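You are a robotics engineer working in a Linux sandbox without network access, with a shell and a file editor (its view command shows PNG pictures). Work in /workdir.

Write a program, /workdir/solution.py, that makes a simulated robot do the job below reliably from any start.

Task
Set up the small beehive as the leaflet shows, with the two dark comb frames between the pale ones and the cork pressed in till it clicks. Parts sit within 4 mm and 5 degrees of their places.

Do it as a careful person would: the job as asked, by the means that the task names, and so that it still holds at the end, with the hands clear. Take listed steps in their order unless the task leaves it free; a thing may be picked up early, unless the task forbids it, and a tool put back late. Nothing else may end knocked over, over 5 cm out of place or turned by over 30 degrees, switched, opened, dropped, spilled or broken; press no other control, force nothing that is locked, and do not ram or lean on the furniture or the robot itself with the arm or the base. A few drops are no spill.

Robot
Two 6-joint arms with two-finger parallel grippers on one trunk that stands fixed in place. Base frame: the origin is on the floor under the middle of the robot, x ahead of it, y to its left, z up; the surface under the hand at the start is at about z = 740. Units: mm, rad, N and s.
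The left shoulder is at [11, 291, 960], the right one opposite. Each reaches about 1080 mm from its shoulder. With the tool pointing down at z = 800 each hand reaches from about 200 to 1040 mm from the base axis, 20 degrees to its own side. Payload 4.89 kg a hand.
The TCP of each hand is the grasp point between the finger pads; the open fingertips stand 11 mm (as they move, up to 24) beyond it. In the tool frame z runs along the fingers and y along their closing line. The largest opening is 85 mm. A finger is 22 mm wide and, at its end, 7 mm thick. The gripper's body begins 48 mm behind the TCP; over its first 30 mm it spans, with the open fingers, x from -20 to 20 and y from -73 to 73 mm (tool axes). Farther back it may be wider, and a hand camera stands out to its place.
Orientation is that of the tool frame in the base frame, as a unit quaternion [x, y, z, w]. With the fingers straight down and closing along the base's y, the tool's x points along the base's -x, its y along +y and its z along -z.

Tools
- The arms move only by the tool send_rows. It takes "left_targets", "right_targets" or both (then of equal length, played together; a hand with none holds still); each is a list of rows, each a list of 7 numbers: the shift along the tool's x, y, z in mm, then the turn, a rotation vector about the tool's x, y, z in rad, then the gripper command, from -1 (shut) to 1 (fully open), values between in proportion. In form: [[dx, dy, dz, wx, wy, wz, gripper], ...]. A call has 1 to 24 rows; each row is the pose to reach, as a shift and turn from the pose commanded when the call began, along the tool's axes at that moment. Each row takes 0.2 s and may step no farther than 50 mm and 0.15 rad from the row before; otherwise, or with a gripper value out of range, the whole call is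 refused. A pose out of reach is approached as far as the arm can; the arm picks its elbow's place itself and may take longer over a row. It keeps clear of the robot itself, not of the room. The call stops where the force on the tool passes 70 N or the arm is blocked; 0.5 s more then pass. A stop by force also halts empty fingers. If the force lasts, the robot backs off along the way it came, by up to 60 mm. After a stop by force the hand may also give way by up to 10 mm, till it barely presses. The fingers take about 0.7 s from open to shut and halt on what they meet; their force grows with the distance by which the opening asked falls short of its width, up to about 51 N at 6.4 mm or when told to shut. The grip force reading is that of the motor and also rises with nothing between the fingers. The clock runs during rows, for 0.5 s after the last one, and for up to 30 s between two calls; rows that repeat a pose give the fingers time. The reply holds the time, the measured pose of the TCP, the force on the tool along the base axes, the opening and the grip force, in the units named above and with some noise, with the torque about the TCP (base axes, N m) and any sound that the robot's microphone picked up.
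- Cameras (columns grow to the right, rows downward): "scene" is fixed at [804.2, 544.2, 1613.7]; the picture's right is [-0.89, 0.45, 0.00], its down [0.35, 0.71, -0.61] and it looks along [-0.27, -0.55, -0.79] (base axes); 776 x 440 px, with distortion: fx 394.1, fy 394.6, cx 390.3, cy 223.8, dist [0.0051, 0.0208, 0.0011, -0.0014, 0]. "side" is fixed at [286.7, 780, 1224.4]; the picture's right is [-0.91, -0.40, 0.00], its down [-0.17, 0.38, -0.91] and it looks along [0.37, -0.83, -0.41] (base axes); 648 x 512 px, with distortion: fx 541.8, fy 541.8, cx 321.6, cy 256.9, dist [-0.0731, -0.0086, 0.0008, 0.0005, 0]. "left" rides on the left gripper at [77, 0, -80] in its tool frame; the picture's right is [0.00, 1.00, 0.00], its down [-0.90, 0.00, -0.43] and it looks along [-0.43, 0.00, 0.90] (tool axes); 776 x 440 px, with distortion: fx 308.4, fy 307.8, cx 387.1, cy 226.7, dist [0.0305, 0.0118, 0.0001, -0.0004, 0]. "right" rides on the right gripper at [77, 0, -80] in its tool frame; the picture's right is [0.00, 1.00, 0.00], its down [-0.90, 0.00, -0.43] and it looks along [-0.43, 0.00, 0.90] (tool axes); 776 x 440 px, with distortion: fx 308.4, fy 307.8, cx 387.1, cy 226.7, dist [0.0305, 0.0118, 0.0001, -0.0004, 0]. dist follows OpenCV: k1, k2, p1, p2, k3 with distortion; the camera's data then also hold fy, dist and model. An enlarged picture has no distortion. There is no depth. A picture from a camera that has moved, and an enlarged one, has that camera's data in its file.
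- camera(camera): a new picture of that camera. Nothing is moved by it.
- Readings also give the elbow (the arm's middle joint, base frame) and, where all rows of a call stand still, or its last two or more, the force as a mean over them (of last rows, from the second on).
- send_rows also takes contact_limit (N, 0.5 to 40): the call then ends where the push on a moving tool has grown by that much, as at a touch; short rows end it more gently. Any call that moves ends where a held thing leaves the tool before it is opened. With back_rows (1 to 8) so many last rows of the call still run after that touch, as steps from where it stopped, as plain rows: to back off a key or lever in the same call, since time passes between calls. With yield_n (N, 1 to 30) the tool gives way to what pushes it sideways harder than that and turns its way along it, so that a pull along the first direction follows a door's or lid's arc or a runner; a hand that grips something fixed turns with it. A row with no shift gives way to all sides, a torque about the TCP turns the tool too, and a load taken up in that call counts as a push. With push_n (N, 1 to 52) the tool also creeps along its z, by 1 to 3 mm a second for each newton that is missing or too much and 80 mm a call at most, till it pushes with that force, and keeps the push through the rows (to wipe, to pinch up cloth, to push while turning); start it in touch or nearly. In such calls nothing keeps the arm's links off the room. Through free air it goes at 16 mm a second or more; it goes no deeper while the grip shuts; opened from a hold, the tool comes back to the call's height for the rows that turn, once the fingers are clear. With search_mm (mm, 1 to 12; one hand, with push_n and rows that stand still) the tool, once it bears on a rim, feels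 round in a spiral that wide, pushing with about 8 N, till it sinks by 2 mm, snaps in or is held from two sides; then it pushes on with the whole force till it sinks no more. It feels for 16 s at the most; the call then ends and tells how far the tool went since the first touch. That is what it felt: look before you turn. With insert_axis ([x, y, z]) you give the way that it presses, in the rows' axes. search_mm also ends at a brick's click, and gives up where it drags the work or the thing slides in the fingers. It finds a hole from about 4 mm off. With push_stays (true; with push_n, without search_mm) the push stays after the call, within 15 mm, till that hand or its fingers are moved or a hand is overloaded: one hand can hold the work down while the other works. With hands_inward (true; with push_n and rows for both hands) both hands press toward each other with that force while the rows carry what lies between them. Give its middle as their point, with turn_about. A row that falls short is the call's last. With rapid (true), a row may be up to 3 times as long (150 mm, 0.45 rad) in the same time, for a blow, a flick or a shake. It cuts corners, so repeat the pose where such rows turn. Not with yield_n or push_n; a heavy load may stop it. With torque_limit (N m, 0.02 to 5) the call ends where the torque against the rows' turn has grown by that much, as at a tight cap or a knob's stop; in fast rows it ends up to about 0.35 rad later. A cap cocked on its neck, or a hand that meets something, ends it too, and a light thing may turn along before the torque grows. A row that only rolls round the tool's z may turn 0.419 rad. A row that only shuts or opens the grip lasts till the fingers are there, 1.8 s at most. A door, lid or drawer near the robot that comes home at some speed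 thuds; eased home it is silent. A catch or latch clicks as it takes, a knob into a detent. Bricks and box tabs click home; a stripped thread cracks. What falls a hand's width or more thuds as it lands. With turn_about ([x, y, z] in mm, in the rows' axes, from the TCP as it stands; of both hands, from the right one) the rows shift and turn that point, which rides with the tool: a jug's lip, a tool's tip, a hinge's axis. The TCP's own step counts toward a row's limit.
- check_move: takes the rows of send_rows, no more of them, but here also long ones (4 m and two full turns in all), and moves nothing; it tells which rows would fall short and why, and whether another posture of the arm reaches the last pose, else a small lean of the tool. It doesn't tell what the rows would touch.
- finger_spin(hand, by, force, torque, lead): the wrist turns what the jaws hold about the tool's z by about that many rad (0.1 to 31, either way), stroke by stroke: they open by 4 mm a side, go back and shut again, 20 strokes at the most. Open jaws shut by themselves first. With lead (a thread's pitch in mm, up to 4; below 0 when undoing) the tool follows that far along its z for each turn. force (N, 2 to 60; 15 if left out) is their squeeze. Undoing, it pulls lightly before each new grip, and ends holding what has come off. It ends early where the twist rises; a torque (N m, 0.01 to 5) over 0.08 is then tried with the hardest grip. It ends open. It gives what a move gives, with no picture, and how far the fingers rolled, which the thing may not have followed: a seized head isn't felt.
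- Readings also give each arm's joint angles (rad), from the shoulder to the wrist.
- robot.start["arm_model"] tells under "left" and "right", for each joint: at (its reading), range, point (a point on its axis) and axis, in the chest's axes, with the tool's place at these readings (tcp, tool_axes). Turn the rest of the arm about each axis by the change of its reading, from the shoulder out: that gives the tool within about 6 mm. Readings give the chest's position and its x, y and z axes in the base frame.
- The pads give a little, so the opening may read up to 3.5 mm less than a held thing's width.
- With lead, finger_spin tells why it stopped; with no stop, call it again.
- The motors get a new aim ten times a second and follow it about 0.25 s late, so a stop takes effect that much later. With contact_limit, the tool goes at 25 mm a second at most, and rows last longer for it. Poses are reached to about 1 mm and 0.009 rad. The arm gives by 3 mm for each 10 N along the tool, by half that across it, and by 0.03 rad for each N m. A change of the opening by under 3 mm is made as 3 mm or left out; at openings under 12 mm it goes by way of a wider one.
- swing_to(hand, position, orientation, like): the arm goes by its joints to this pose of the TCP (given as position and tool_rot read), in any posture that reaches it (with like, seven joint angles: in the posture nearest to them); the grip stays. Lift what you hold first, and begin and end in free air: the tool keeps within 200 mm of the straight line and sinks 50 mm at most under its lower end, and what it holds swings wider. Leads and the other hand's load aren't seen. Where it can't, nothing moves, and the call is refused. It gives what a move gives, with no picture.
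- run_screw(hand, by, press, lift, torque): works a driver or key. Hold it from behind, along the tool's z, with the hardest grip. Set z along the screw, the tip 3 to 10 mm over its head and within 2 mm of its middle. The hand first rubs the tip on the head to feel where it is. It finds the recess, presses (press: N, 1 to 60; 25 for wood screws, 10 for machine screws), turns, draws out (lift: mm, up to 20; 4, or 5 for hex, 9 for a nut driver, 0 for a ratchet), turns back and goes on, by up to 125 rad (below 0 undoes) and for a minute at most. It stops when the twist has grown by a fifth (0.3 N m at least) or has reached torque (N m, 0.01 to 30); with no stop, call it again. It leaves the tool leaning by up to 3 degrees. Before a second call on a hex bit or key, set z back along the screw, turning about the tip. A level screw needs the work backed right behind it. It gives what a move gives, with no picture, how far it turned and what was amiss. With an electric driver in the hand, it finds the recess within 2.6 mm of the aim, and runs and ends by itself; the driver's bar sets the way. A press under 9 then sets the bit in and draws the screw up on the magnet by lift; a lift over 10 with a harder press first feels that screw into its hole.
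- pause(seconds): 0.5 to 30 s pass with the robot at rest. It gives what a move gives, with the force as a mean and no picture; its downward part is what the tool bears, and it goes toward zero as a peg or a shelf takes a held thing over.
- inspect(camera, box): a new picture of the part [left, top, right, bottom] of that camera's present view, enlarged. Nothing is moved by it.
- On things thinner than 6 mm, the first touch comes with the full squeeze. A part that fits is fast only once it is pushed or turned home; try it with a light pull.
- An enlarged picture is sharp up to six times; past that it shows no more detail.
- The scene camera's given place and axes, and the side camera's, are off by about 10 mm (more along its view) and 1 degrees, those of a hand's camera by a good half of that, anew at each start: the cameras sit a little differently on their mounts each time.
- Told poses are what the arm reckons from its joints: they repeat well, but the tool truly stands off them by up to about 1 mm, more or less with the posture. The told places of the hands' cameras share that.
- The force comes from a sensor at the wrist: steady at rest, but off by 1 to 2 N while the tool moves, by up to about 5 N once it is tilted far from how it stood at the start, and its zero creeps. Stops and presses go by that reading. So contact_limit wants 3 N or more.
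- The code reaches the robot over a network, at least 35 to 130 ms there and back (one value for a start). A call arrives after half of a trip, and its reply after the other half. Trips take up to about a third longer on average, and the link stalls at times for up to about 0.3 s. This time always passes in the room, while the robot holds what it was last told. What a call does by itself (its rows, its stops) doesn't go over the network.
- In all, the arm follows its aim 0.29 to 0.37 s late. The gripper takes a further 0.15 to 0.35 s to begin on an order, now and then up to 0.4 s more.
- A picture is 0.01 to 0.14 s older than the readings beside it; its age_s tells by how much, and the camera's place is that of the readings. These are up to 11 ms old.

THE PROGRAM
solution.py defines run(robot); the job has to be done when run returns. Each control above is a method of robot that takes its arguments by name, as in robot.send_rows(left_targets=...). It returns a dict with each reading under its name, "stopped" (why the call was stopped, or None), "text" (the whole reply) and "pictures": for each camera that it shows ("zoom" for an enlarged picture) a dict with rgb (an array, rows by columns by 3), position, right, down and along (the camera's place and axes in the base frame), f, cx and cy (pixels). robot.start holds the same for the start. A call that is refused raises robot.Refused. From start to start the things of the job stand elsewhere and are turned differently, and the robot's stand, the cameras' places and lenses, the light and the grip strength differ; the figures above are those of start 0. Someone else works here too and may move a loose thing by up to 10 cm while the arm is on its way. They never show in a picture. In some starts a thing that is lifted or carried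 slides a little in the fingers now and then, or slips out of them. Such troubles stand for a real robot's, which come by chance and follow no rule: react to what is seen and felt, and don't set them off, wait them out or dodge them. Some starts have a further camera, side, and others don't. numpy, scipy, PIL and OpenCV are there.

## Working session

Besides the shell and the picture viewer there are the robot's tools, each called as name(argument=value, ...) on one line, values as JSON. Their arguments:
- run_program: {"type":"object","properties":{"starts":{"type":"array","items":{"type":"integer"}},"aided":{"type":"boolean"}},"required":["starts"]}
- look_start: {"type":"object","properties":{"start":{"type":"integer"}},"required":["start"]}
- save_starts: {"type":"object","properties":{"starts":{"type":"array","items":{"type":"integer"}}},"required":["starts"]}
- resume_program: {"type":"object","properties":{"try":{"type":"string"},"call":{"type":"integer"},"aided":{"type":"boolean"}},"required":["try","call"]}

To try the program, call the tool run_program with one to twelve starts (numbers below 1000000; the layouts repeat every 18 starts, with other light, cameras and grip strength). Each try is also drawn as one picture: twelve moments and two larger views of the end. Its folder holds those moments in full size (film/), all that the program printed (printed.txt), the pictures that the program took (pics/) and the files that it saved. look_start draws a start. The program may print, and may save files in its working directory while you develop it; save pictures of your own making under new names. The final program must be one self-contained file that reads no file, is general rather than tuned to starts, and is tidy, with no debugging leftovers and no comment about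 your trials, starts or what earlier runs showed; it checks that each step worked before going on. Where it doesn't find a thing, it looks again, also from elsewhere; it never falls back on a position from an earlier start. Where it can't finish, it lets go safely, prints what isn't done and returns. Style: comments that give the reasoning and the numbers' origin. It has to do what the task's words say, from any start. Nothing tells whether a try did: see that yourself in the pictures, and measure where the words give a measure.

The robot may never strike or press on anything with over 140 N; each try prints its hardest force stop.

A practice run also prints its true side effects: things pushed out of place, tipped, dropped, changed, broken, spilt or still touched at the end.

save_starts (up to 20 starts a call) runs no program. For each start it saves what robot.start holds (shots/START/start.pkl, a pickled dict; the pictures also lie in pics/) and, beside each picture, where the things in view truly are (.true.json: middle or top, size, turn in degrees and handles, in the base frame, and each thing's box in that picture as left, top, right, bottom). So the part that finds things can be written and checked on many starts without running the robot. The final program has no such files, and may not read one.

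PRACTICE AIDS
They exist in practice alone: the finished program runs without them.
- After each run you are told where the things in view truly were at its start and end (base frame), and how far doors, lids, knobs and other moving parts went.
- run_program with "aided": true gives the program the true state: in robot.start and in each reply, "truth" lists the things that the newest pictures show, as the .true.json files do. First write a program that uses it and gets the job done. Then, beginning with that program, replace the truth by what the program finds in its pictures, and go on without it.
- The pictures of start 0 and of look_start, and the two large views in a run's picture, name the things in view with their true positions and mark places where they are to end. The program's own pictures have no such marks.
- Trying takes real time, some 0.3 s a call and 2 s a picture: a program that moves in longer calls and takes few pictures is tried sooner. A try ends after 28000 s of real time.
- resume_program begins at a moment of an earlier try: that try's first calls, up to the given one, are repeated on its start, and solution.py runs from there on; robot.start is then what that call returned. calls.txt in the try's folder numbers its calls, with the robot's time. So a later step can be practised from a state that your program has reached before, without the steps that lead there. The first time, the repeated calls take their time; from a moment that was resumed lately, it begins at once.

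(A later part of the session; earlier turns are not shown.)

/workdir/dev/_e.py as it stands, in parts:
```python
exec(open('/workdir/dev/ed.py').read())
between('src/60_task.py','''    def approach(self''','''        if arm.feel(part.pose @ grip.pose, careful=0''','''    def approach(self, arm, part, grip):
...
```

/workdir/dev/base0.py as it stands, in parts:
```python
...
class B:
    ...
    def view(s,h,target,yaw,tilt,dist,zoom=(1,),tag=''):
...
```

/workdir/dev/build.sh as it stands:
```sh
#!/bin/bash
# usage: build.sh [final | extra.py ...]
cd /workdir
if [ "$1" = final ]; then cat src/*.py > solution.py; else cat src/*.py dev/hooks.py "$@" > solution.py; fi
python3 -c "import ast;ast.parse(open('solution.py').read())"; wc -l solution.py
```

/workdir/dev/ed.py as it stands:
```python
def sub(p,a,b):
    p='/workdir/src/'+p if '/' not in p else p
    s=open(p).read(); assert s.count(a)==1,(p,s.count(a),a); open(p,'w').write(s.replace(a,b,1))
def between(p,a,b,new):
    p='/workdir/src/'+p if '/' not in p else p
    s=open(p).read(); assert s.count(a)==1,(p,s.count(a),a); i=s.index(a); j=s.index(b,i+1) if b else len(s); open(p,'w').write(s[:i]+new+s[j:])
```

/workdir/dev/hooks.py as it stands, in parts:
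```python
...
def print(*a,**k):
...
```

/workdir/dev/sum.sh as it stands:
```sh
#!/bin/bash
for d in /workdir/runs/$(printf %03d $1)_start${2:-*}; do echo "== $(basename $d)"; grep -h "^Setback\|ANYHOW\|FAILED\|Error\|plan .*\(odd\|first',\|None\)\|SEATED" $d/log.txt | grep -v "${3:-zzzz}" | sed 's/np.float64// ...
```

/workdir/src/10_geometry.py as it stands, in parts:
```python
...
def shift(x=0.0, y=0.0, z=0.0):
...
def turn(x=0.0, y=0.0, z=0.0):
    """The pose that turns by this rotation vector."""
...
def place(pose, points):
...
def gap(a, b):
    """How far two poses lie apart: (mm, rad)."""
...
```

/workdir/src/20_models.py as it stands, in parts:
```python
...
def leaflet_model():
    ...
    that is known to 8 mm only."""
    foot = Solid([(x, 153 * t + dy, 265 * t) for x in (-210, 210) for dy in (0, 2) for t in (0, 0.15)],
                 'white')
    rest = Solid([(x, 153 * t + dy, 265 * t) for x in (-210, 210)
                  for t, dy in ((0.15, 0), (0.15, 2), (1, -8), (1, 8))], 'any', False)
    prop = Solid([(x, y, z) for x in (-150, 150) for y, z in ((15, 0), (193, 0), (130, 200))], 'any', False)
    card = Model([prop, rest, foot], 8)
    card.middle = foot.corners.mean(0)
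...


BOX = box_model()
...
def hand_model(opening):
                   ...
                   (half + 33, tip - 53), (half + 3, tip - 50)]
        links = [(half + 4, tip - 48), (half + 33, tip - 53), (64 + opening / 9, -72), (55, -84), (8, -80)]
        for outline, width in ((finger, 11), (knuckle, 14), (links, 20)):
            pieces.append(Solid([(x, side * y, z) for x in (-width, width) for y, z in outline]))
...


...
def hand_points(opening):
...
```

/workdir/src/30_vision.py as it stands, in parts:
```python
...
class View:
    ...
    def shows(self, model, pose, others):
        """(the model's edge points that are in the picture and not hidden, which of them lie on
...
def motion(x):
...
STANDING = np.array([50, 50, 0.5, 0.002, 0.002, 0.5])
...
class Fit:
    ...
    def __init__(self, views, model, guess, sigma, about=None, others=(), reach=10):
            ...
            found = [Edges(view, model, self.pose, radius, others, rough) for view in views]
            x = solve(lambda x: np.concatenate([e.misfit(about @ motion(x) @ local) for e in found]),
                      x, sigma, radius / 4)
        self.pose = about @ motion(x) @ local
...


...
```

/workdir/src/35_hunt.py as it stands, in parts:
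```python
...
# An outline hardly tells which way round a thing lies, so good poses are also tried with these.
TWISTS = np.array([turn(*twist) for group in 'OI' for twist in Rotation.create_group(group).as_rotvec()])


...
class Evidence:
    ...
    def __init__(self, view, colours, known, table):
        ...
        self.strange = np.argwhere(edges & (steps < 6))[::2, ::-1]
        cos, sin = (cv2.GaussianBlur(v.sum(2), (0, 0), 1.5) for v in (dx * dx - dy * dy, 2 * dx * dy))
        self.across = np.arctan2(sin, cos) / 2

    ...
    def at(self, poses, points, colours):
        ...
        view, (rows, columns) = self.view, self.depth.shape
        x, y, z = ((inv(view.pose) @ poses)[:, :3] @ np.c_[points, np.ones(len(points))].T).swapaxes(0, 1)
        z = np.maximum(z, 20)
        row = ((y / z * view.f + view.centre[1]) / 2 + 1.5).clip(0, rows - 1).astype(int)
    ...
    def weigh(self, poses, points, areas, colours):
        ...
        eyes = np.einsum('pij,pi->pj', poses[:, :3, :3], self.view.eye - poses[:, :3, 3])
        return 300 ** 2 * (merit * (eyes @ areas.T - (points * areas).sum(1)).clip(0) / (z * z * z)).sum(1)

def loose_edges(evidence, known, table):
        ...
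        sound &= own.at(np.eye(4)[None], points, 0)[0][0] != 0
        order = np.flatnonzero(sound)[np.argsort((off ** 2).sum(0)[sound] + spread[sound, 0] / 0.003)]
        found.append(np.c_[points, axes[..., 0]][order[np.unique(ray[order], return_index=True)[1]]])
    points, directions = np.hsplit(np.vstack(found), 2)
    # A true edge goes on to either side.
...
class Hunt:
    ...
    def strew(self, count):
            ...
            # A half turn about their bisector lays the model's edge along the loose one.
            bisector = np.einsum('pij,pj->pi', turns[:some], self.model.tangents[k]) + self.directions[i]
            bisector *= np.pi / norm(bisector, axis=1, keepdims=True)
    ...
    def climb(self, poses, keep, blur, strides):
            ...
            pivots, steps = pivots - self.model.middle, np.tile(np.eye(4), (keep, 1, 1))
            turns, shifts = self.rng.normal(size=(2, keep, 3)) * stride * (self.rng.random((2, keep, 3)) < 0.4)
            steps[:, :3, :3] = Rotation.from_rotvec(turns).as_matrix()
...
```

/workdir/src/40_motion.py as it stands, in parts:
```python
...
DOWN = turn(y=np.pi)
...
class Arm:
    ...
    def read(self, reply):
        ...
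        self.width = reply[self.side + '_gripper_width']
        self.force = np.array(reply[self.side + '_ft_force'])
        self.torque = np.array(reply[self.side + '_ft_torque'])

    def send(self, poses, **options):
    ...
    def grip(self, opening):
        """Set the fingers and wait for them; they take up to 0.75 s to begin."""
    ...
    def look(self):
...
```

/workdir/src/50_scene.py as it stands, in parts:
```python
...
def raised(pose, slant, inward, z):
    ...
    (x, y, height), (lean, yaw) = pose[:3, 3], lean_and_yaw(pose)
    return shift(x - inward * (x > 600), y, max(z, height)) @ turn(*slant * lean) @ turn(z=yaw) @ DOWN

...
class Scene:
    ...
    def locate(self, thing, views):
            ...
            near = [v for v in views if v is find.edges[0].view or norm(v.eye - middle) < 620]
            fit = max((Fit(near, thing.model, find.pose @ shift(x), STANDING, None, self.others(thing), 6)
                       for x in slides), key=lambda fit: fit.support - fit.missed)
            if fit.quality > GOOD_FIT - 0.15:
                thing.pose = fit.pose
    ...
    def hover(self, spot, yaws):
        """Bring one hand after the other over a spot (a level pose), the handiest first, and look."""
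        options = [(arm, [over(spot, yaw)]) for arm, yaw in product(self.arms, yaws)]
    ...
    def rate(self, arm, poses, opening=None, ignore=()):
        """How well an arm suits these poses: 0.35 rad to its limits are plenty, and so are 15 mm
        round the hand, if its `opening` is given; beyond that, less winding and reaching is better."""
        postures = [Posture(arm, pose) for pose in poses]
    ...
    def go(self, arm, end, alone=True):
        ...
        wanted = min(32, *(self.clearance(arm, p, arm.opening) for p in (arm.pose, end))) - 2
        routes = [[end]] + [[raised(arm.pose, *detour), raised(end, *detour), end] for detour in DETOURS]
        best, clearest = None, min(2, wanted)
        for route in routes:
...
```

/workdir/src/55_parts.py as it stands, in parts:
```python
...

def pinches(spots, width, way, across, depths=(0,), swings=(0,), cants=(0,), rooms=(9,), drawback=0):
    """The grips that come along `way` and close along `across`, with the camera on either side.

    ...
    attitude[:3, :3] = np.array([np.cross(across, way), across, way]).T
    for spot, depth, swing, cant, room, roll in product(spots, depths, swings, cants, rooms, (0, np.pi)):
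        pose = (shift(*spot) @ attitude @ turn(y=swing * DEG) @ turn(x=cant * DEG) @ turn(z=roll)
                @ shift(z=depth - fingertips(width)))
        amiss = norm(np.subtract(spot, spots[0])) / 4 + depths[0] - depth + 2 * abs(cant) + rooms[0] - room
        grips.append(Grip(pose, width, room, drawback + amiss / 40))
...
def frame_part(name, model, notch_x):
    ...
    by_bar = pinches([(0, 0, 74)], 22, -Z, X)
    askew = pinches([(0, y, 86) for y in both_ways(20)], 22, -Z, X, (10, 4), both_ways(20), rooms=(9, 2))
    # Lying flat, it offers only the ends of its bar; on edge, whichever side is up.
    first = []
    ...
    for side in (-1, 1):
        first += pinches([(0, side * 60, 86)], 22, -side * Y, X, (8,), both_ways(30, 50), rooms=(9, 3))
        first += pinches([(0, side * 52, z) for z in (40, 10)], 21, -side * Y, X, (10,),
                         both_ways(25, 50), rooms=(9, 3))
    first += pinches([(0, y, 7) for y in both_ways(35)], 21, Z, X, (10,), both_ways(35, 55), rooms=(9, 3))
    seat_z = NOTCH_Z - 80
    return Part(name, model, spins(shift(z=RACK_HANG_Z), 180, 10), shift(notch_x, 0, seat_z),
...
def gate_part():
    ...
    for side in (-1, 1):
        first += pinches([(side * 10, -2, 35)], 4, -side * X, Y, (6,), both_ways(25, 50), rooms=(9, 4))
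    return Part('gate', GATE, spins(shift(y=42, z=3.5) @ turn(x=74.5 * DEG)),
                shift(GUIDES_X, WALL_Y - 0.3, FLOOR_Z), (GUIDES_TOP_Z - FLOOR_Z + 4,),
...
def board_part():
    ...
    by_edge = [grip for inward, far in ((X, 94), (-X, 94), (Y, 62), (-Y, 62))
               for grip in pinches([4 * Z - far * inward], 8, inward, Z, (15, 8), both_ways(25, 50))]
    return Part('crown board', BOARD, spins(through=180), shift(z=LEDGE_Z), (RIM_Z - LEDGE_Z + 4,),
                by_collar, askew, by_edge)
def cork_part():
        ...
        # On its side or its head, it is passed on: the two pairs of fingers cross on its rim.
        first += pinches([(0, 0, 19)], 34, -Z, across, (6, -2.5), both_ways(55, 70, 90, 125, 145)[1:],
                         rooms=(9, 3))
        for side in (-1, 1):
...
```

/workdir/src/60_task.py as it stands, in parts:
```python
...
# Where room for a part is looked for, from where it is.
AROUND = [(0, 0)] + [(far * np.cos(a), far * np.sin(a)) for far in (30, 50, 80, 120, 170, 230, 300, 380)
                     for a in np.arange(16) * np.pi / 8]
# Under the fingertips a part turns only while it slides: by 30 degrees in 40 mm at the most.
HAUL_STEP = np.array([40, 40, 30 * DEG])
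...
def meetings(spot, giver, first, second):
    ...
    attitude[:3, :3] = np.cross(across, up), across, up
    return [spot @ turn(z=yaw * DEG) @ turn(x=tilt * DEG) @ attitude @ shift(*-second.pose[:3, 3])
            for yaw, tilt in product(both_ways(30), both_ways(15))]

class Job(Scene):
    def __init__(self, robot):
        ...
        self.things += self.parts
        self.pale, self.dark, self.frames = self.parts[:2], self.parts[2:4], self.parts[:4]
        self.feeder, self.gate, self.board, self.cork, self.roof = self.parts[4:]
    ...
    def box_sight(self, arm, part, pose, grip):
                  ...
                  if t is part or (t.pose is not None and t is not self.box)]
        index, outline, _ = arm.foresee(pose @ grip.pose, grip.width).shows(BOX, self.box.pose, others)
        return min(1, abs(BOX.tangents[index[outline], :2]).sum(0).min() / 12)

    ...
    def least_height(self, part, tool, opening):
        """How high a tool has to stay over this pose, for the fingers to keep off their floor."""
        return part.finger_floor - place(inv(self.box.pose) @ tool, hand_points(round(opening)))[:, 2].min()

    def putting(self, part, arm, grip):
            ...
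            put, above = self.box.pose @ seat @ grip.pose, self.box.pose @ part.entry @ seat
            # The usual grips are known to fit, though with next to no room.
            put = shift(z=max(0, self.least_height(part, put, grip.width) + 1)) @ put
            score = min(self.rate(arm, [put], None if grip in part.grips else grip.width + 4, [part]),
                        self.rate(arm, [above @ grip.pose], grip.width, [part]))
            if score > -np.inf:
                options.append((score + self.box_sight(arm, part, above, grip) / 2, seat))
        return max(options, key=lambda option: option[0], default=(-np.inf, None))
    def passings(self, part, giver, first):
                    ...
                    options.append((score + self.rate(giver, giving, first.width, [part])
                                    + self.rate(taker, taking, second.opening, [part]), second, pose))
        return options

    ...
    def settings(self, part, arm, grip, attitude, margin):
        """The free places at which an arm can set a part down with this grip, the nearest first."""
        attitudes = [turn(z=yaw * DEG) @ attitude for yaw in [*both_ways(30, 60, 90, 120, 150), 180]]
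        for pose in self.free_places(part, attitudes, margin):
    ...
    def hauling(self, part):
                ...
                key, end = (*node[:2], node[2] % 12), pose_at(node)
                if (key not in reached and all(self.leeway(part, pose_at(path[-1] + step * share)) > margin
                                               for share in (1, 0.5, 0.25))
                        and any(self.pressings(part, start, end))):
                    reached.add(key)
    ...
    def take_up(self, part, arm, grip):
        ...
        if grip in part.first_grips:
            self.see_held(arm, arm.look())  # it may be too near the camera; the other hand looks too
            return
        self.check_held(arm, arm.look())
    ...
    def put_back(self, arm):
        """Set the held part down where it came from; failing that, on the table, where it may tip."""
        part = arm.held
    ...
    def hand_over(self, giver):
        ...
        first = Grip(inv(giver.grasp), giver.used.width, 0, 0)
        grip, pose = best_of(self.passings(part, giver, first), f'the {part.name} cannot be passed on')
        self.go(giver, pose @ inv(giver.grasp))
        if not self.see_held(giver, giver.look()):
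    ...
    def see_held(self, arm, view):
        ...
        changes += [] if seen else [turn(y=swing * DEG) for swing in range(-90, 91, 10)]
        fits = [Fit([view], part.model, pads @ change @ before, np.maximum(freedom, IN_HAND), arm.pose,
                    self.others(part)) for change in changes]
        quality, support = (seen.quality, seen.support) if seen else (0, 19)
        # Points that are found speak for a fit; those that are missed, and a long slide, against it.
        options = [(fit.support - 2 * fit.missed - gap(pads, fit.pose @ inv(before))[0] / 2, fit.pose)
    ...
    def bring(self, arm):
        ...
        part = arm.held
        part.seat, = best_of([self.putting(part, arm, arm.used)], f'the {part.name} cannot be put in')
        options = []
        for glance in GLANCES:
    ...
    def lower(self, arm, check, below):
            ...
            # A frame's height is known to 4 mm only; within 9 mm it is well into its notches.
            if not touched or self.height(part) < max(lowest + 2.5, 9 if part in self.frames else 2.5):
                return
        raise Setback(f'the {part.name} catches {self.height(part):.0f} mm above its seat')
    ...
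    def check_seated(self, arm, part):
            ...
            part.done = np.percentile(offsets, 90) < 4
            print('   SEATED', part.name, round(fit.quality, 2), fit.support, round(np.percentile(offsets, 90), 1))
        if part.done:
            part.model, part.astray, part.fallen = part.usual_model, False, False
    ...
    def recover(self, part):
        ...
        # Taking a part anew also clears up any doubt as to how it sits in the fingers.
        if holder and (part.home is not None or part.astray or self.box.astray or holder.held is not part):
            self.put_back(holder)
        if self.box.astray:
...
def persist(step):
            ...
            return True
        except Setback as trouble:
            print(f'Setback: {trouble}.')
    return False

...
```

```bash
cd /workdir && cat > dev/unused.py <<'E'
import ast,collections,glob
src=''.join(open(f).read() for f in sorted(glob.glob('/workdir/src/*.py')))
t=ast.parse(src)
loads=collections.Counter(); attrs=collections.Counter()
for n in ast.walk(t):
    if isinstance(n,ast.Name) and isinstance(n.ctx,ast.Load): loads[n.id]+=1
    if isinstance(n,ast.Attribute) and isinstance(n.ctx,ast.Load): attrs[n.attr]+=1
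for n in t.body:
    names=[]
    if isinstance(n,(ast.Import,ast.ImportFrom)): names=[a.asname or a.name for a in n.names]
    elif isinstance(n,(ast.FunctionDef,ast.ClassDef)): names=[n.name]
    elif isinstance(n,ast.Assign): names=[x.id for tg in n.targets for x in ast.walk(tg) if isinstance(x,ast.Name)]
    for k in names:
        if not loads[k]: print('unused top',k)
    if isinstance(n,ast.ClassDef):
        for m in n.body:
            if isinstance(m,ast.FunctionDef) and not m.name.startswith('__') and not attrs[m.name]: print('unused method',n.name,m.name)
for n in ast.walk(t):
    if isinstance(n,ast.Attribute) and isinstance(n.ctx,ast.Store) and not attrs[n.attr]: print('unused attr',n.attr,n.lineno)
    if isinstance(n,ast.FunctionDef):
        l={x.id for x in ast.walk(n) if isinstance(x,ast.Name) and isinstance(x.ctx,ast.Load)}
        s={x.id for x in ast.walk(n) if isinstance(x,ast.Name) and isinstance(x.ctx,ast.Store)}|{a.arg for a in n.args.args}
        for k in s-l-{'_','self'}: print('unused local',n.name,k)
        if 'self' in s and 'self' not in l: print('no self',n.name)
import builtins,symtable
defined=set(dir(builtins))
st=symtable.symtable(src,'s','exec')
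defined|={s.get_name() for s in st.get_symbols() if s.is_assigned() or s.is_imported() or s.is_namespace()}
def walk(x):
    for s in x.get_symbols():
        if s.is_global() and s.is_referenced() and s.get_name() not in defined: print('undefined',x.get_name(),s.get_name())
    for c in x.get_children(): walk(c)
walk(st)
E
python3 dev/unused.py; grep -n -i "start [0-9]\|trial\|earlier run\|run 0\|tried\|practice" src/*.py | cut -c1-170
```

```text
unused top run
no self lookout
unused attr force 981
unused attr torque 982
unused attr pale 1638
src/35_hunt.py:11:# An outline hardly tells which way round a thing lies, so good poses are also tried with these.
src/35_hunt.py:244:    # A fit easily settles on an edge next to the right one, so the best is shaken and tried again.
src/50_scene.py:132:        edge, so it is tried only in doubt, and has to do clearly better.
src/60_task.py:14:# Where a part catches, it is tried again so far aside (box axes); the play is 1 mm.
```

```bash
cd /workdir && grep -n "\.force\|\.torque\|\.pale\|lookout" dev/*.py | cut -c1-150 | head -20
cat > /tmp/tidy.py <<'E'
exec(open('/workdir/dev/ed.py').read())
import ast,glob
def tree():
    t=ast.parse(''.join(open(f).read() for f in sorted(glob.glob('/workdir/src/*.py'))))
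    for n in ast.walk(t):
        if isinstance(n,(ast.FunctionDef,ast.ClassDef,ast.Module)) and ast.get_docstring(n): n.body=n.body[1:]
    return ast.dump(t)
before=tree()
M,V,H,S,P,T='20_models.py','30_vision.py','35_hunt.py','50_scene.py','55_parts.py','60_task.py'
sub(M,"""for x in (-210, 210) for dy in (0, 2) for t in (0, 0.15)],
                 'white')""","""for x in (-210, 210) for dy in (0, 2)
                  for t in (0, 0.15)], 'white')""")
sub(M,"""(193, 0), (130, 200))], 'any', False)""","""(193, 0), (130, 200))],
                 'any', False)""")
sub(M,"""(64 + opening / 9, -72), (55, -84), (8, -80)]""","""(64 + opening / 9, -72),
                 (55, -84), (8, -80)]""")
sub(V,"""[e.misfit(about @ motion(x) @ local) for e in found]),
                      x, sigma""","""[e.misfit(about @ motion(x) @ local)
                                                for e in found]), x, sigma""")
sub(H,"for group in 'OI' for twist","for group in 'OI'\n                   for twist")
sub(H,"(0, 0), 1.5) for v in","(0, 0), 1.5)\n                    for v in")
sub(H,"""            bisector = np.einsum('pij,pj->pi', turns[:some], self.model.tangents[k]) + self.directions[i]""",
"""            bisector = (np.einsum('pij,pj->pi', turns[:some], self.model.tangents[k])
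                        + self.directions[i])""")
sub(H,"""turns, shifts = self.rng.normal(size=(2, keep, 3)) * stride * (self.rng.random((2, keep, 3)) < 0.4)""",
"""turns, shifts = (self.rng.normal(size=(2, keep, 3)) * stride
                             * (self.rng.random((2, keep, 3)) < 0.4))""")
sub(S,"""    return shift(x - inward * (x > 600), y, max(z, height)) @ turn(*slant * lean) @ turn(z=yaw) @ DOWN""",
"""    return (shift(x - inward * (x > 600), y, max(z, height))
            @ turn(*slant * lean) @ turn(z=yaw) @ DOWN)""")
sub(S,"""find.pose @ shift(x), STANDING, None, self.others(thing), 6)
                       for x in slides), key=lambda fit: fit.support - fit.missed)""","""find.pose @ shift(x), STANDING, None,
                           self.others(thing), 6) for x in slides),
                      key=lambda fit: fit.support - fit.missed)""")
sub(S,'"""Bring one hand after the other over a spot (a level pose), the handiest first, and look."""','"""Look down on a spot (a level pose) with one hand after the other, the handiest first."""')
sub(S,"""are plenty, and so are 15 mm
        round the hand, if its `opening` is given; beyond that, less winding and reaching is better.""","""are plenty, and so are 15 mm
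        round the hand, if its `opening` is given. Then less winding and reaching is better.""")
sub(S,"raised(end, *detour), end] for detour in DETOURS]","raised(end, *detour), end]\n                            for detour in DETOURS]")
sub(P,"cants=(0,), rooms=(9,), drawback=0):","cants=(0,), rooms=(9,),\n            drawback=0):")
sub(P,"product(spots, depths, swings, cants, rooms, (0, np.pi)):","product(spots, depths, swings, cants, rooms,\n                                                        (0, np.pi)):")
sub(P,"amiss = norm(np.subtract(spot, spots[0])) / 4 + depths[0] - depth + 2 * abs(cant) + rooms[0] - room","amiss = (norm(np.subtract(spot, spots[0])) / 4 + depths[0] - depth + 2 * abs(cant)\n                 + rooms[0] - room)")
sub(P,"(10, 4), both_ways(20), rooms=(9, 2))","(10, 4), both_ways(20),\n                    rooms=(9, 2))")
sub(P,"(8,), both_ways(30, 50), rooms=(9, 3))","(8,), both_ways(30, 50),\n                         rooms=(9, 3))")
sub(P,"(10,), both_ways(35, 55), rooms=(9, 3))","(10,), both_ways(35, 55),\n                     rooms=(9, 3))")
sub(P,"(6,), both_ways(25, 50), rooms=(9, 4))","(6,), both_ways(25, 50),\n                         rooms=(9, 4))")
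sub(P,"8, inward, Z, (15, 8), both_ways(25, 50))]","8, inward, Z, (15, 8),\n                                   both_ways(25, 50))]")
sub(P,"""(6, -2.5), both_ways(55, 70, 90, 125, 145)[1:],
                         rooms=(9, 3))""","""(6, -2.5),
                         both_ways(55, 70, 90, 125, 145)[1:], rooms=(9, 3))""")
sub(T,"""far * np.sin(a)) for far in (30, 50, 80, 120, 170, 230, 300, 380)
""","""far * np.sin(a))
                     for far in (30, 50, 80, 120, 170, 230, 300, 380)
""")
sub(T,"second.opening, [part]), second, pose))","second.opening, [part]),\n                                    second, pose))")
sub(T,"@ attitude for yaw in [*both_ways","@ attitude\n                     for yaw in [*both_ways")
sub(T,"""                if (key not in reached and all(self.leeway(part, pose_at(path[-1] + step * share)) > margin
                                               for share in (1, 0.5, 0.25))""","""                if (key not in reached
                        and all(self.leeway(part, pose_at(path[-1] + step * share)) > margin
                                for share in (1, 0.5, 0.25))""")
sub(T,"""            self.see_held(arm, arm.look())  # it may be too near the camera; the other hand looks too
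""","""            # It may be too near the camera to be seen; then the other hand will look.
            self.see_held(arm, arm.look())
""")
sub(T,"Set the held part down where it came from; failing that, on the table, where it may tip.","Set the held part down where it came from, or else on the table, where it may tip.")
sub(T,"best_of(self.passings(part, giver, first), f'the","best_of(self.passings(part, giver, first),\n                             f'the")
sub(T,"""np.maximum(freedom, IN_HAND), arm.pose,
                    self.others(part))""","""np.maximum(freedom, IN_HAND),
                    arm.pose, self.others(part))""")
sub(T,"# Points that are found speak for a fit; those that are missed, and a long slide, against it.","# Found points speak for a fit; missed ones, and a long slide, against it.")
sub(T,"best_of([self.putting(part, arm, arm.used)], f'the","best_of([self.putting(part, arm, arm.used)],\n                             f'the")
sub(T,"part.astray or self.box.astray or holder.held is not part):","part.astray or self.box.astray\n                       or holder.held is not part):")
assert tree()==before
# with named intermediates
sub(H,"""        x, y, z = ((inv(view.pose) @ poses)[:, :3] @ np.c_[points, np.ones(len(points))].T).swapaxes(0, 1)
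""","""        local = (inv(view.pose) @ poses)[:, :3] @ np.c_[points, np.ones(len(points))].T
        x, y, z = local.swapaxes(0, 1)
""")
sub(H,"""        return 300 ** 2 * (merit * (eyes @ areas.T - (points * areas).sum(1)).clip(0) / (z * z * z)).sum(1)""",
"""        facing = (eyes @ areas.T - (points * areas).sum(1)).clip(0)
        return 300 ** 2 * (merit * facing / (z * z * z)).sum(1)""")
sub(H,"""        order = np.flatnonzero(sound)[np.argsort((off ** 2).sum(0)[sound] + spread[sound, 0] / 0.003)]
        found.append(np.c_[points, axes[..., 0]][order[np.unique(ray[order], return_index=True)[1]]])
""","""        # Each ray keeps its best point.
        error = (off ** 2).sum(0) + spread[:, 0] / 0.003
        order = np.flatnonzero(sound)[np.argsort(error[sound])]
        best = order[np.unique(ray[order], return_index=True)[1]]
        found.append(np.c_[points, axes[..., 0]][best])
""")
sub(T,"""        index, outline, _ = arm.foresee(pose @ grip.pose, grip.width).shows(BOX, self.box.pose, others)
""","""        view = arm.foresee(pose @ grip.pose, grip.width)
        index, outline, _ = view.shows(BOX, self.box.pose, others)
""")
sub(T,"""        return part.finger_floor - place(inv(self.box.pose) @ tool, hand_points(round(opening)))[:, 2].min()
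""","""        hand = place(inv(self.box.pose) @ tool, hand_points(round(opening)))
        return part.finger_floor - hand[:, 2].min()
""")
sub(T,"""            # The usual grips are known to fit, though with next to no room.
            put = shift(z=max(0, self.least_height(part, put, grip.width) + 1)) @ put
            score = min(self.rate(arm, [put], None if grip in part.grips else grip.width + 4, [part]),
""","""            put = shift(z=max(0, self.least_height(part, put, grip.width) + 1)) @ put
            # The usual grips are known to fit, though with next to no room.
            opening = None if grip in part.grips else grip.width + 4
            score = min(self.rate(arm, [put], opening, [part]),
""")
sub(T,"""        # Found points speak for a fit; missed ones, and a long slide, against it.
        options = [(fit.support - 2 * fit.missed - gap(pads, fit.pose @ inv(before))[0] / 2, fit.pose)
                   for fit in fits if fit.quality > max(0.6, quality + 0.06) and fit.support > support]
""","""        better = [fit for fit in fits
                  if fit.quality > max(0.6, quality + 0.06) and fit.support > support]
        # Found points speak for a fit; missed ones, and a long slide, against it.
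        options = [(fit.support - 2 * fit.missed - gap(pads, fit.pose @ inv(before))[0] / 2,
                    fit.pose) for fit in better]
""")
sub(T,"""            if not touched or self.height(part) < max(lowest + 2.5, 9 if part in self.frames else 2.5):
""","""            low_enough = max(lowest + 2.5, 9 if part in self.frames else 2.5)
            if not touched or self.height(part) < low_enough:
""")
sub(T,"""            print('   SEATED', part.name, round(fit.quality, 2), fit.support, round(np.percentile(offsets, 90), 1))
""","")
sub('40_motion.py',"""        self.force = np.array(reply[self.side + '_ft_force'])
        self.torque = np.array(reply[self.side + '_ft_torque'])
""","")
sub(T,"self.pale, self.dark, self.frames = self.parts[:2], self.parts[2:4], self.parts[:4]","self.frames, self.dark = self.parts[:4], self.parts[2:4]")
E
python3 /tmp/tidy.py; awk 'length > 100 {print FILENAME":"FNR": "$0}' src/*.py; sed -n 60,200p dev/hooks.py | cut -c1-220
```

```text
dev/drops0.py:5:    for k,part in enumerate((J.pale[0],J.dark[0],J.feeder,J.cork,J.gate,J.board)):
dev/lib.py:66:        v=load(r,0); a.view=v; a.camera=inv(v.tool)@v.told; a.pose=a.aim=J.lookout(a,PARKING)
dev/t_dryfall.py:8:        for a in J.arms: a.held=None; a.pose=a.aim=J.lookout(a,PARKING); a.width=a.opening=85
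dev/touch.py:9:        _bi.print(op,arm.width,t,'tcp over table',arm.pose[2,3]-740,'model',fingertips(arm.width),'F',arm.force)
    print('     grasp',arm.grasp[:3,3],'axis tilt',arm.grasp[:2,2]/DEG,'width',arm.width,end='')
    p=arm.held
    if p.seat is not None:
        e=inv(s.box.pose@p.seat)@p.pose; print('  vs seat',e[:3,3],rotvec(e)/DEG,end='')
    print()
_wrap(Job,'see_held',_held,show=False)
for _n in 'fetch close_in put_in bring line_up hand_over press_cork recover find_again check_seated lower find_rack put_back locate_anyhow make_room haul restage approach shift_part'.split(): _wrap(Job,_n)
_wrap(Scene,'go')
_wrap(Job,'lower',lambda s,r,arm,*a:print('   lowered',arm.held.name,round(s.height(arm.held),1)),show=False)
_wrap(Job,'read_rack',quiet=True)
_wrap(Job,'plan',lambda s,r,p:print('   plan',p.name,r and (r[0].side,'plain' if r[1] in p.grips else 'odd' if r[1] in p.odd_grips else 'first',_ps(r[1].pose),r[1].width,r[1].opening,round(r[1].drawback,2),'lean',round(n
_fa=fit_anyhow
def fit_anyhow(views,model,known,table,guesses=()):
    q=DEV.quiet; DEV.quiet=True
    try: f,amiss=_fa(views,model,known,table,guesses)
    finally: DEV.quiet=q
    for v in views: v.fits=[(f,model)] if v.rgb is not None else []; v.drawn=-1
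    if f:
        mid=place(f.pose,model.middle); tr=min(DEV.truth.get('now',[]),key=lambda t:norm(t['centre']-mid),default=None)
        print('   ANYHOW',[v.n for v in views],f'q{f.quality:.2f} c{f.cover:.2f} a{amiss:.1f}',mid.round(),'tilt',round(np.arccos(f.pose[2,2].clip(-1,1))/DEG),tr and (tr['name'],(mid-tr['centre']).round(1),tr.get('tilt')
    return f,amiss
class _Spy:
    def __init__(s,r): s._r=r; s.start=r.start; s.Refused=r.Refused
    def __getattr__(s,name):
        f=getattr(s._r,name)
        def g(**k):
            DEV.calls+=1
            r=f(**k)
            if 'truth' in r: DEV.truth['now']=r['truth']
            if 'time' in r: DEV.t=r['time']
            side='left' if 'left_targets' in k else 'right'
            snd=[l for l in r['text'].split('\n') if 'sound' in l.lower() or 'hear' in l.lower()]
            if name=='send_rows' and (r['stopped'] or snd or len(k)>1):
                print(f'     #{DEV.calls}',side,{a:b for a,b in k.items() if 'targets' not in a},'rows',len(k[side+'_targets']),'asked',np.array(k[side+'_targets'][-1][:3]),'at',r[side+'_position'],'F',r[side+'_ft_force'
            return r
        return g
def _state(J):
    return dict(table=J.table and J.table.corners,fallen=[t.name for t in J.things if t.model is not t.usual_model],things={t.name:{k:v for k,v in vars(t).items() if k in('pose','seat','done','home','fallen','astray')} f
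      arms=[dict(opening=a.opening,mount=a.mount,table=a.table,held=a.held and a.held.name,grasp=a.grasp,held_width=a.held_width,used=(a.held.grips+a.held.odd_grips+list(a.held.first_grips)).index(a.used) if a.held and a
def _save(J):
    _p.dump(_state(J),open(f'state{DEV.calls:03d}.pkl','wb'))
_ji=Job.__init__
def _jinit(self,robot):
    _ji(self,robot); DEV.job=self
Job.__init__=_jinit
def _load(J,S):
    J.table=Solid(S['table']) if S.get('table') is not None else block((330,1100),700,2000)
    for t in J.things: t.model=t.fallen_model if t.name in S.get('fallen',()) else t.usual_model
    for t in J.things: vars(t).update(S['things'][t.name])
    for a,d in zip(J.arms,S['arms']):
        vars(a).update(d); a.held=next((t for t in J.things if t.name==d['held']),None)
        a.used=(a.held.grips+a.held.odd_grips+list(a.held.first_grips))[d['used']] if a.held else None
for _n in ('fetch','put_in','hand_over'):
    if hasattr(Job,_n):
        def _mk(f):
            def g(self,*a,**k): _save(self); return f(self,*a,**k)
            return g
        setattr(Job,_n,_mk(getattr(Job,_n)))
_run=run
_wrap(Arm,'take',lambda s,r,*a:print('   taken, width',s.width),show=False)
def go_on(job):
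    for part in job.parts:
        if not part.done and not persist(lambda again: job.build_in(part, again)): break
    persist(lambda again: job.leave()); print('MISSING',[p.name for p in job.parts if not p.done])
def run(robot):
    try: (dev_run if 'dev_run' in globals() else _run)(_Spy(robot))
    except Exception:
        import traceback; traceback.print_exc(file=_LOG); _bi.print('CRASH',repr(_sys.exc_info()[1]))
    _flush(); _LOG.flush(); _bi.print('END calls',DEV.calls,'pics',DEV.n,'sim',DEV.t,'real',round(_t.time()-DEV.t0),'cpu',round(_t.process_time()),'missing',[p.name for p in DEV.job.parts if not p.done])
```

```bash
cd /workdir && python3 - <<'E'
exec(open('/workdir/dev/ed.py').read())
sub('60_task.py',"""        except Setback as trouble:
            print(f'Setback: {trouble}.')
""","""        # The other two arise where a picture leaves a computation without data.
        except (Setback, ValueError, cv2.error) as trouble:
            print(f'Setback: {trouble}.')
""")
E
python3 dev/unused.py; dev/build.sh; df -h /workdir | tail -1; du -sh runs
```

```text
unused top run
no self lookout
2433 solution.py
/dev/vda        252G  5.2G   76G   7% /
3.6G	runs
```

run_program(starts=[112,113,114,115])

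```text
start 112: the program ran to its end; ended at 570 s after 284 calls; force stops 0; side effects: none; picture: runs/037_start112/film.png
truly, at the start (base frame, mm): hive box middle [619.0, 36.0, 802.0], turned 28.0 degrees; foundation frame middle [760.0, -215.0, 798.0], turned -90.0 degrees; comb frame middle [760.0, -265.0, 798.0], turned -90.0 degrees; comb frame middle [760.0, -365.0, 798.0], turned -90.0 degrees; foundation frame middle [760.0, -315.0, 798.0], turned -90.0 degrees; syrup feeder middle [820.0, -143.0, 790.0], turned -90.0 degrees; entrance gate middle [849.0, 481.0, 744.0], turned -173.0 degrees; crown board middle [588.0, -283.0, 752.0], turned -91.0 degrees; hive roof middle [627.0, 388.0, 786.0], turned 83.0 degrees; cork middle [778.0, 388.0, 753.0], turned 59.0 degrees
truly, at the end (base frame, mm): hive box middle [617.0, 35.0, 802.0], turned 28.0 degrees; foundation frame middle [540.0, 10.0, 806.0], turned 28.0 degrees; comb frame middle [573.0, 26.0, 806.0], turned 28.0 degrees; comb frame middle [604.0, 44.0, 806.0], turned 28.0 degrees; foundation frame middle [636.0, 60.0, 806.0], turned 28.0 degrees; syrup feeder middle [676.0, 82.0, 802.0], turned -152.0 degrees; entrance gate middle [616.0, -53.0, 796.0], turned 28.0 degrees; crown board middle [610.0, 47.0, 868.0], turned 28.0 degrees; hive roof middle [610.0, 47.0, 894.0], turned 28.0 degrees; cork middle [610.0, 47.0, 881.0], turned -32.0 degrees
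END calls 284 pics 93 sim 570.4 real 638 cpu 82 missing []

start 113: the program ran to its end; ended at 721 s after 357 calls; force stops 0; side effects: none; picture: runs/037_start113/film.png
truly, at the start (base frame, mm): hive box middle [476.0, -71.0, 802.0], turned -129.0 degrees; foundation frame middle [660.0, -265.0, 798.0], turned -90.0 degrees; comb frame middle [660.0, -315.0, 798.0], turned -90.0 degrees; comb frame middle [660.0, -415.0, 798.0], turned -90.0 degrees; foundation frame middle [660.0, -365.0, 798.0], turned -90.0 degrees; syrup feeder middle [719.0, 104.0, 790.0], turned 30.0 degrees; entrance gate middle [702.0, -95.0, 744.0], turned -54.0 degrees; crown board middle [488.0, -366.0, 752.0], turned -90.0 degrees; hive roof middle [521.0, 226.0, 786.0], turned -85.0 degrees; cork middle [629.0, 499.0, 753.0], turned 153.0 degrees; leaflet middle [921.0, 209.0, 873.0], turned -80.0 degrees
truly, at the end (base frame, mm): hive box middle [483.0, -74.0, 802.0], turned -129.0 degrees; foundation frame middle [542.0, -21.0, 806.0], turned -129.0 degrees; comb frame middle [519.0, -49.0, 806.0], turned -129.0 degrees; comb frame middle [497.0, -76.0, 806.0], turned -129.0 degrees; foundation frame middle [474.0, -104.0, 806.0], turned -129.0 degrees; syrup feeder middle [446.0, -139.0, 802.0], turned 50.0 degrees; entrance gate middle [450.0, 8.0, 796.0], turned -129.0 degrees; crown board middle [492.0, -82.0, 868.0], turned -129.0 degrees; hive roof middle [492.0, -84.0, 894.0], turned -129.0 degrees; cork middle [492.0, -82.0, 881.0], turned 80.0 degrees
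END calls 357 pics 114 sim 720.6 real 811 cpu 125 missing []

start 114: the program ran to its end; ended at 605 s after 286 calls; force stops 0; side effects: none; picture: runs/037_start114/film.png
truly, at the start (base frame, mm): hive box middle [561.0, -39.0, 802.0], turned 180.0 degrees; foundation frame middle [660.0, -215.0, 798.0], turned -90.0 degrees; comb frame middle [660.0, -265.0, 798.0], turned -90.0 degrees; comb frame middle [660.0, -365.0, 798.0], turned -90.0 degrees; foundation frame middle [660.0, -315.0, 798.0], turned -90.0 degrees; syrup feeder middle [587.0, 144.0, 790.0], turned -28.0 degrees; entrance gate middle [456.0, 117.0, 744.0], turned -165.0 degrees; crown board middle [490.0, -281.0, 752.0], turned -89.0 degrees; hive roof middle [527.0, 354.0, 786.0], turned -8.0 degrees; cork middle [661.0, 509.0, 753.0], turned 80.0 degrees; leaflet middle [903.0, 320.0, 873.0], turned -83.0 degrees
truly, at the end (base frame, mm): hive box middle [560.0, -39.0, 802.0], turned 180.0 degrees; foundation frame middle [640.0, -51.0, 806.0], turned 0.0 degrees; comb frame middle [603.0, -52.0, 806.0], turned 0.0 degrees; comb frame middle [567.0, -52.0, 806.0], turned 0.0 degrees; foundation frame middle [531.0, -51.0, 806.0], turned 0.0 degrees; syrup feeder middle [486.0, -52.0, 802.0], turned 0.0 degrees; entrance gate middle [604.0, 39.0, 796.0], turned 180.0 degrees; crown board middle [560.0, -52.0, 868.0], turned 180.0 degrees; hive roof middle [560.0, -52.0, 894.0], turned -1.0 degrees; cork middle [560.0, -52.0, 881.0], turned 8.0 degrees
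END calls 286 pics 91 sim 605.2 real 652 cpu 78 missing []

start 115: the program ran to its end; ended at 514 s after 257 calls; force stops 0; side effects: none; picture: runs/037_start115/film.png
truly, at the start (base frame, mm): hive box middle [714.0, -70.0, 802.0], turned 10.0 degrees; foundation frame middle [610.0, -215.0, 798.0], turned -90.0 degrees; comb frame middle [610.0, -265.0, 798.0], turned -90.0 degrees; comb frame middle [610.0, -365.0, 798.0], turned -90.0 degrees; foundation frame middle [610.0, -315.0, 798.0], turned -90.0 degrees; syrup feeder middle [419.0, -41.0, 790.0], turned 27.0 degrees; entrance gate middle [473.0, 476.0, 744.0], turned 139.0 degrees; crown board middle [430.0, -335.0, 752.0], turned -92.0 degrees; hive roof middle [519.0, 279.0, 786.0], turned -96.0 degrees; cork middle [700.0, 476.0, 753.0], turned 180.0 degrees; leaflet middle [863.0, 343.0, 873.0], turned -82.0 degrees
truly, at the end (base frame, mm): hive box middle [712.0, -70.0, 802.0], turned 10.0 degrees; foundation frame middle [631.0, -70.0, 806.0], turned 10.0 degrees; comb frame middle [667.0, -65.0, 806.0], turned 10.0 degrees; comb frame middle [703.0, -59.0, 806.0], turned 10.0 degrees; foundation frame middle [738.0, -52.0, 806.0], turned 10.0 degrees; syrup feeder middle [782.0, -45.0, 802.0], turned 10.0 degrees; entrance gate middle [683.0, -154.0, 796.0], turned 10.0 degrees; crown board middle [709.0, -56.0, 868.0], turned 10.0 degrees; hive roof middle [709.0, -57.0, 894.0], turned -170.0 degrees; cork middle [709.0, -56.0, 881.0], turned 120.0 degrees
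END calls 257 pics 82 sim 514.0 real 551 cpu 60 missing []
```

```bash
cd /workdir && W=140 dev/sum.sh 37 '*' SEATED
```

```text
== 037_start112
   plan gate ('left', 'first', '(0.0,11.1,41.6 h-90.0 t0.0,-143.3)', 40, 46, (0.15), 'lean', 0, 'room', (6.5))
Setback: the crown board is not where it was.
   ANYHOW [66, 67, 68] q0.96 c0.94 a0.7 [ 576. -216.  752.] tilt 0 None
   ANYHOW [69, 70, 71] q1.00 c0.97 a0.5 [ 576. -216.  752.] tilt 0 None
== 037_start113
Setback: the feeder slipped out of the fingers.
   ANYHOW [46, 47, 48] q0.86 c0.86 a0.0 [713. 114. 790.] tilt 0 None
   ANYHOW [49, 50, 51] q0.87 c0.86 a1.0 [712. 113. 789.] tilt 0 None
   plan gate ('right', 'first', '(0.0,11.1,41.6 h-90.0 t0.0,-143.3)', 40, 58, (0.0), 'lean', 0, 'room', (27.4))
Setback: the cork slipped out of the fingers.
   ANYHOW [86, 87, 88] q0.95 c0.95 a0.9 [639. 515. 757.] tilt 68 None
   ANYHOW [89, 90, 91] q0.90 c0.90 a0.9 [638. 515. 757.] tilt 68 None
   plan cork ('left', 'odd', '(-5.9,0.0,35.3 h180.0 t-177.3,0.0)', 34, 52, (0.0), 'lean', 49, 'room', 40)
Setback: the roof slipped out of the fingers.
   ANYHOW [101, 102, 103] q0.92 c0.92 a0.3 [519. 224. 787.] tilt 0 None
   ANYHOW [104, 105, 106] q0.71 c0.67 a0.9 [520. 224. 786.] tilt 0 None
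== 037_start114
   plan gate ('left', 'first', '(0.0,11.1,41.6 h-90.0 t0.0,-143.3)', 40, 58, (0.0), 'lean', 0, 'room', (20.2))
Setback: the crown board slipped out of the fingers.
   ANYHOW [64, 65, 66] q0.96 c0.96 a0.9 [ 490. -281.  752.] tilt 0 None
   ANYHOW [67, 68, 69] q0.93 c0.87 a0.4 [ 490. -281.  752.] tilt 0 None
== 037_start115
   plan gate ('left', 'first', '(0.0,10.0,52.5 h90.0 t0.0,154.7)', 40, 58, (0.05), 'lean', 13, 'room', (23.0))
```

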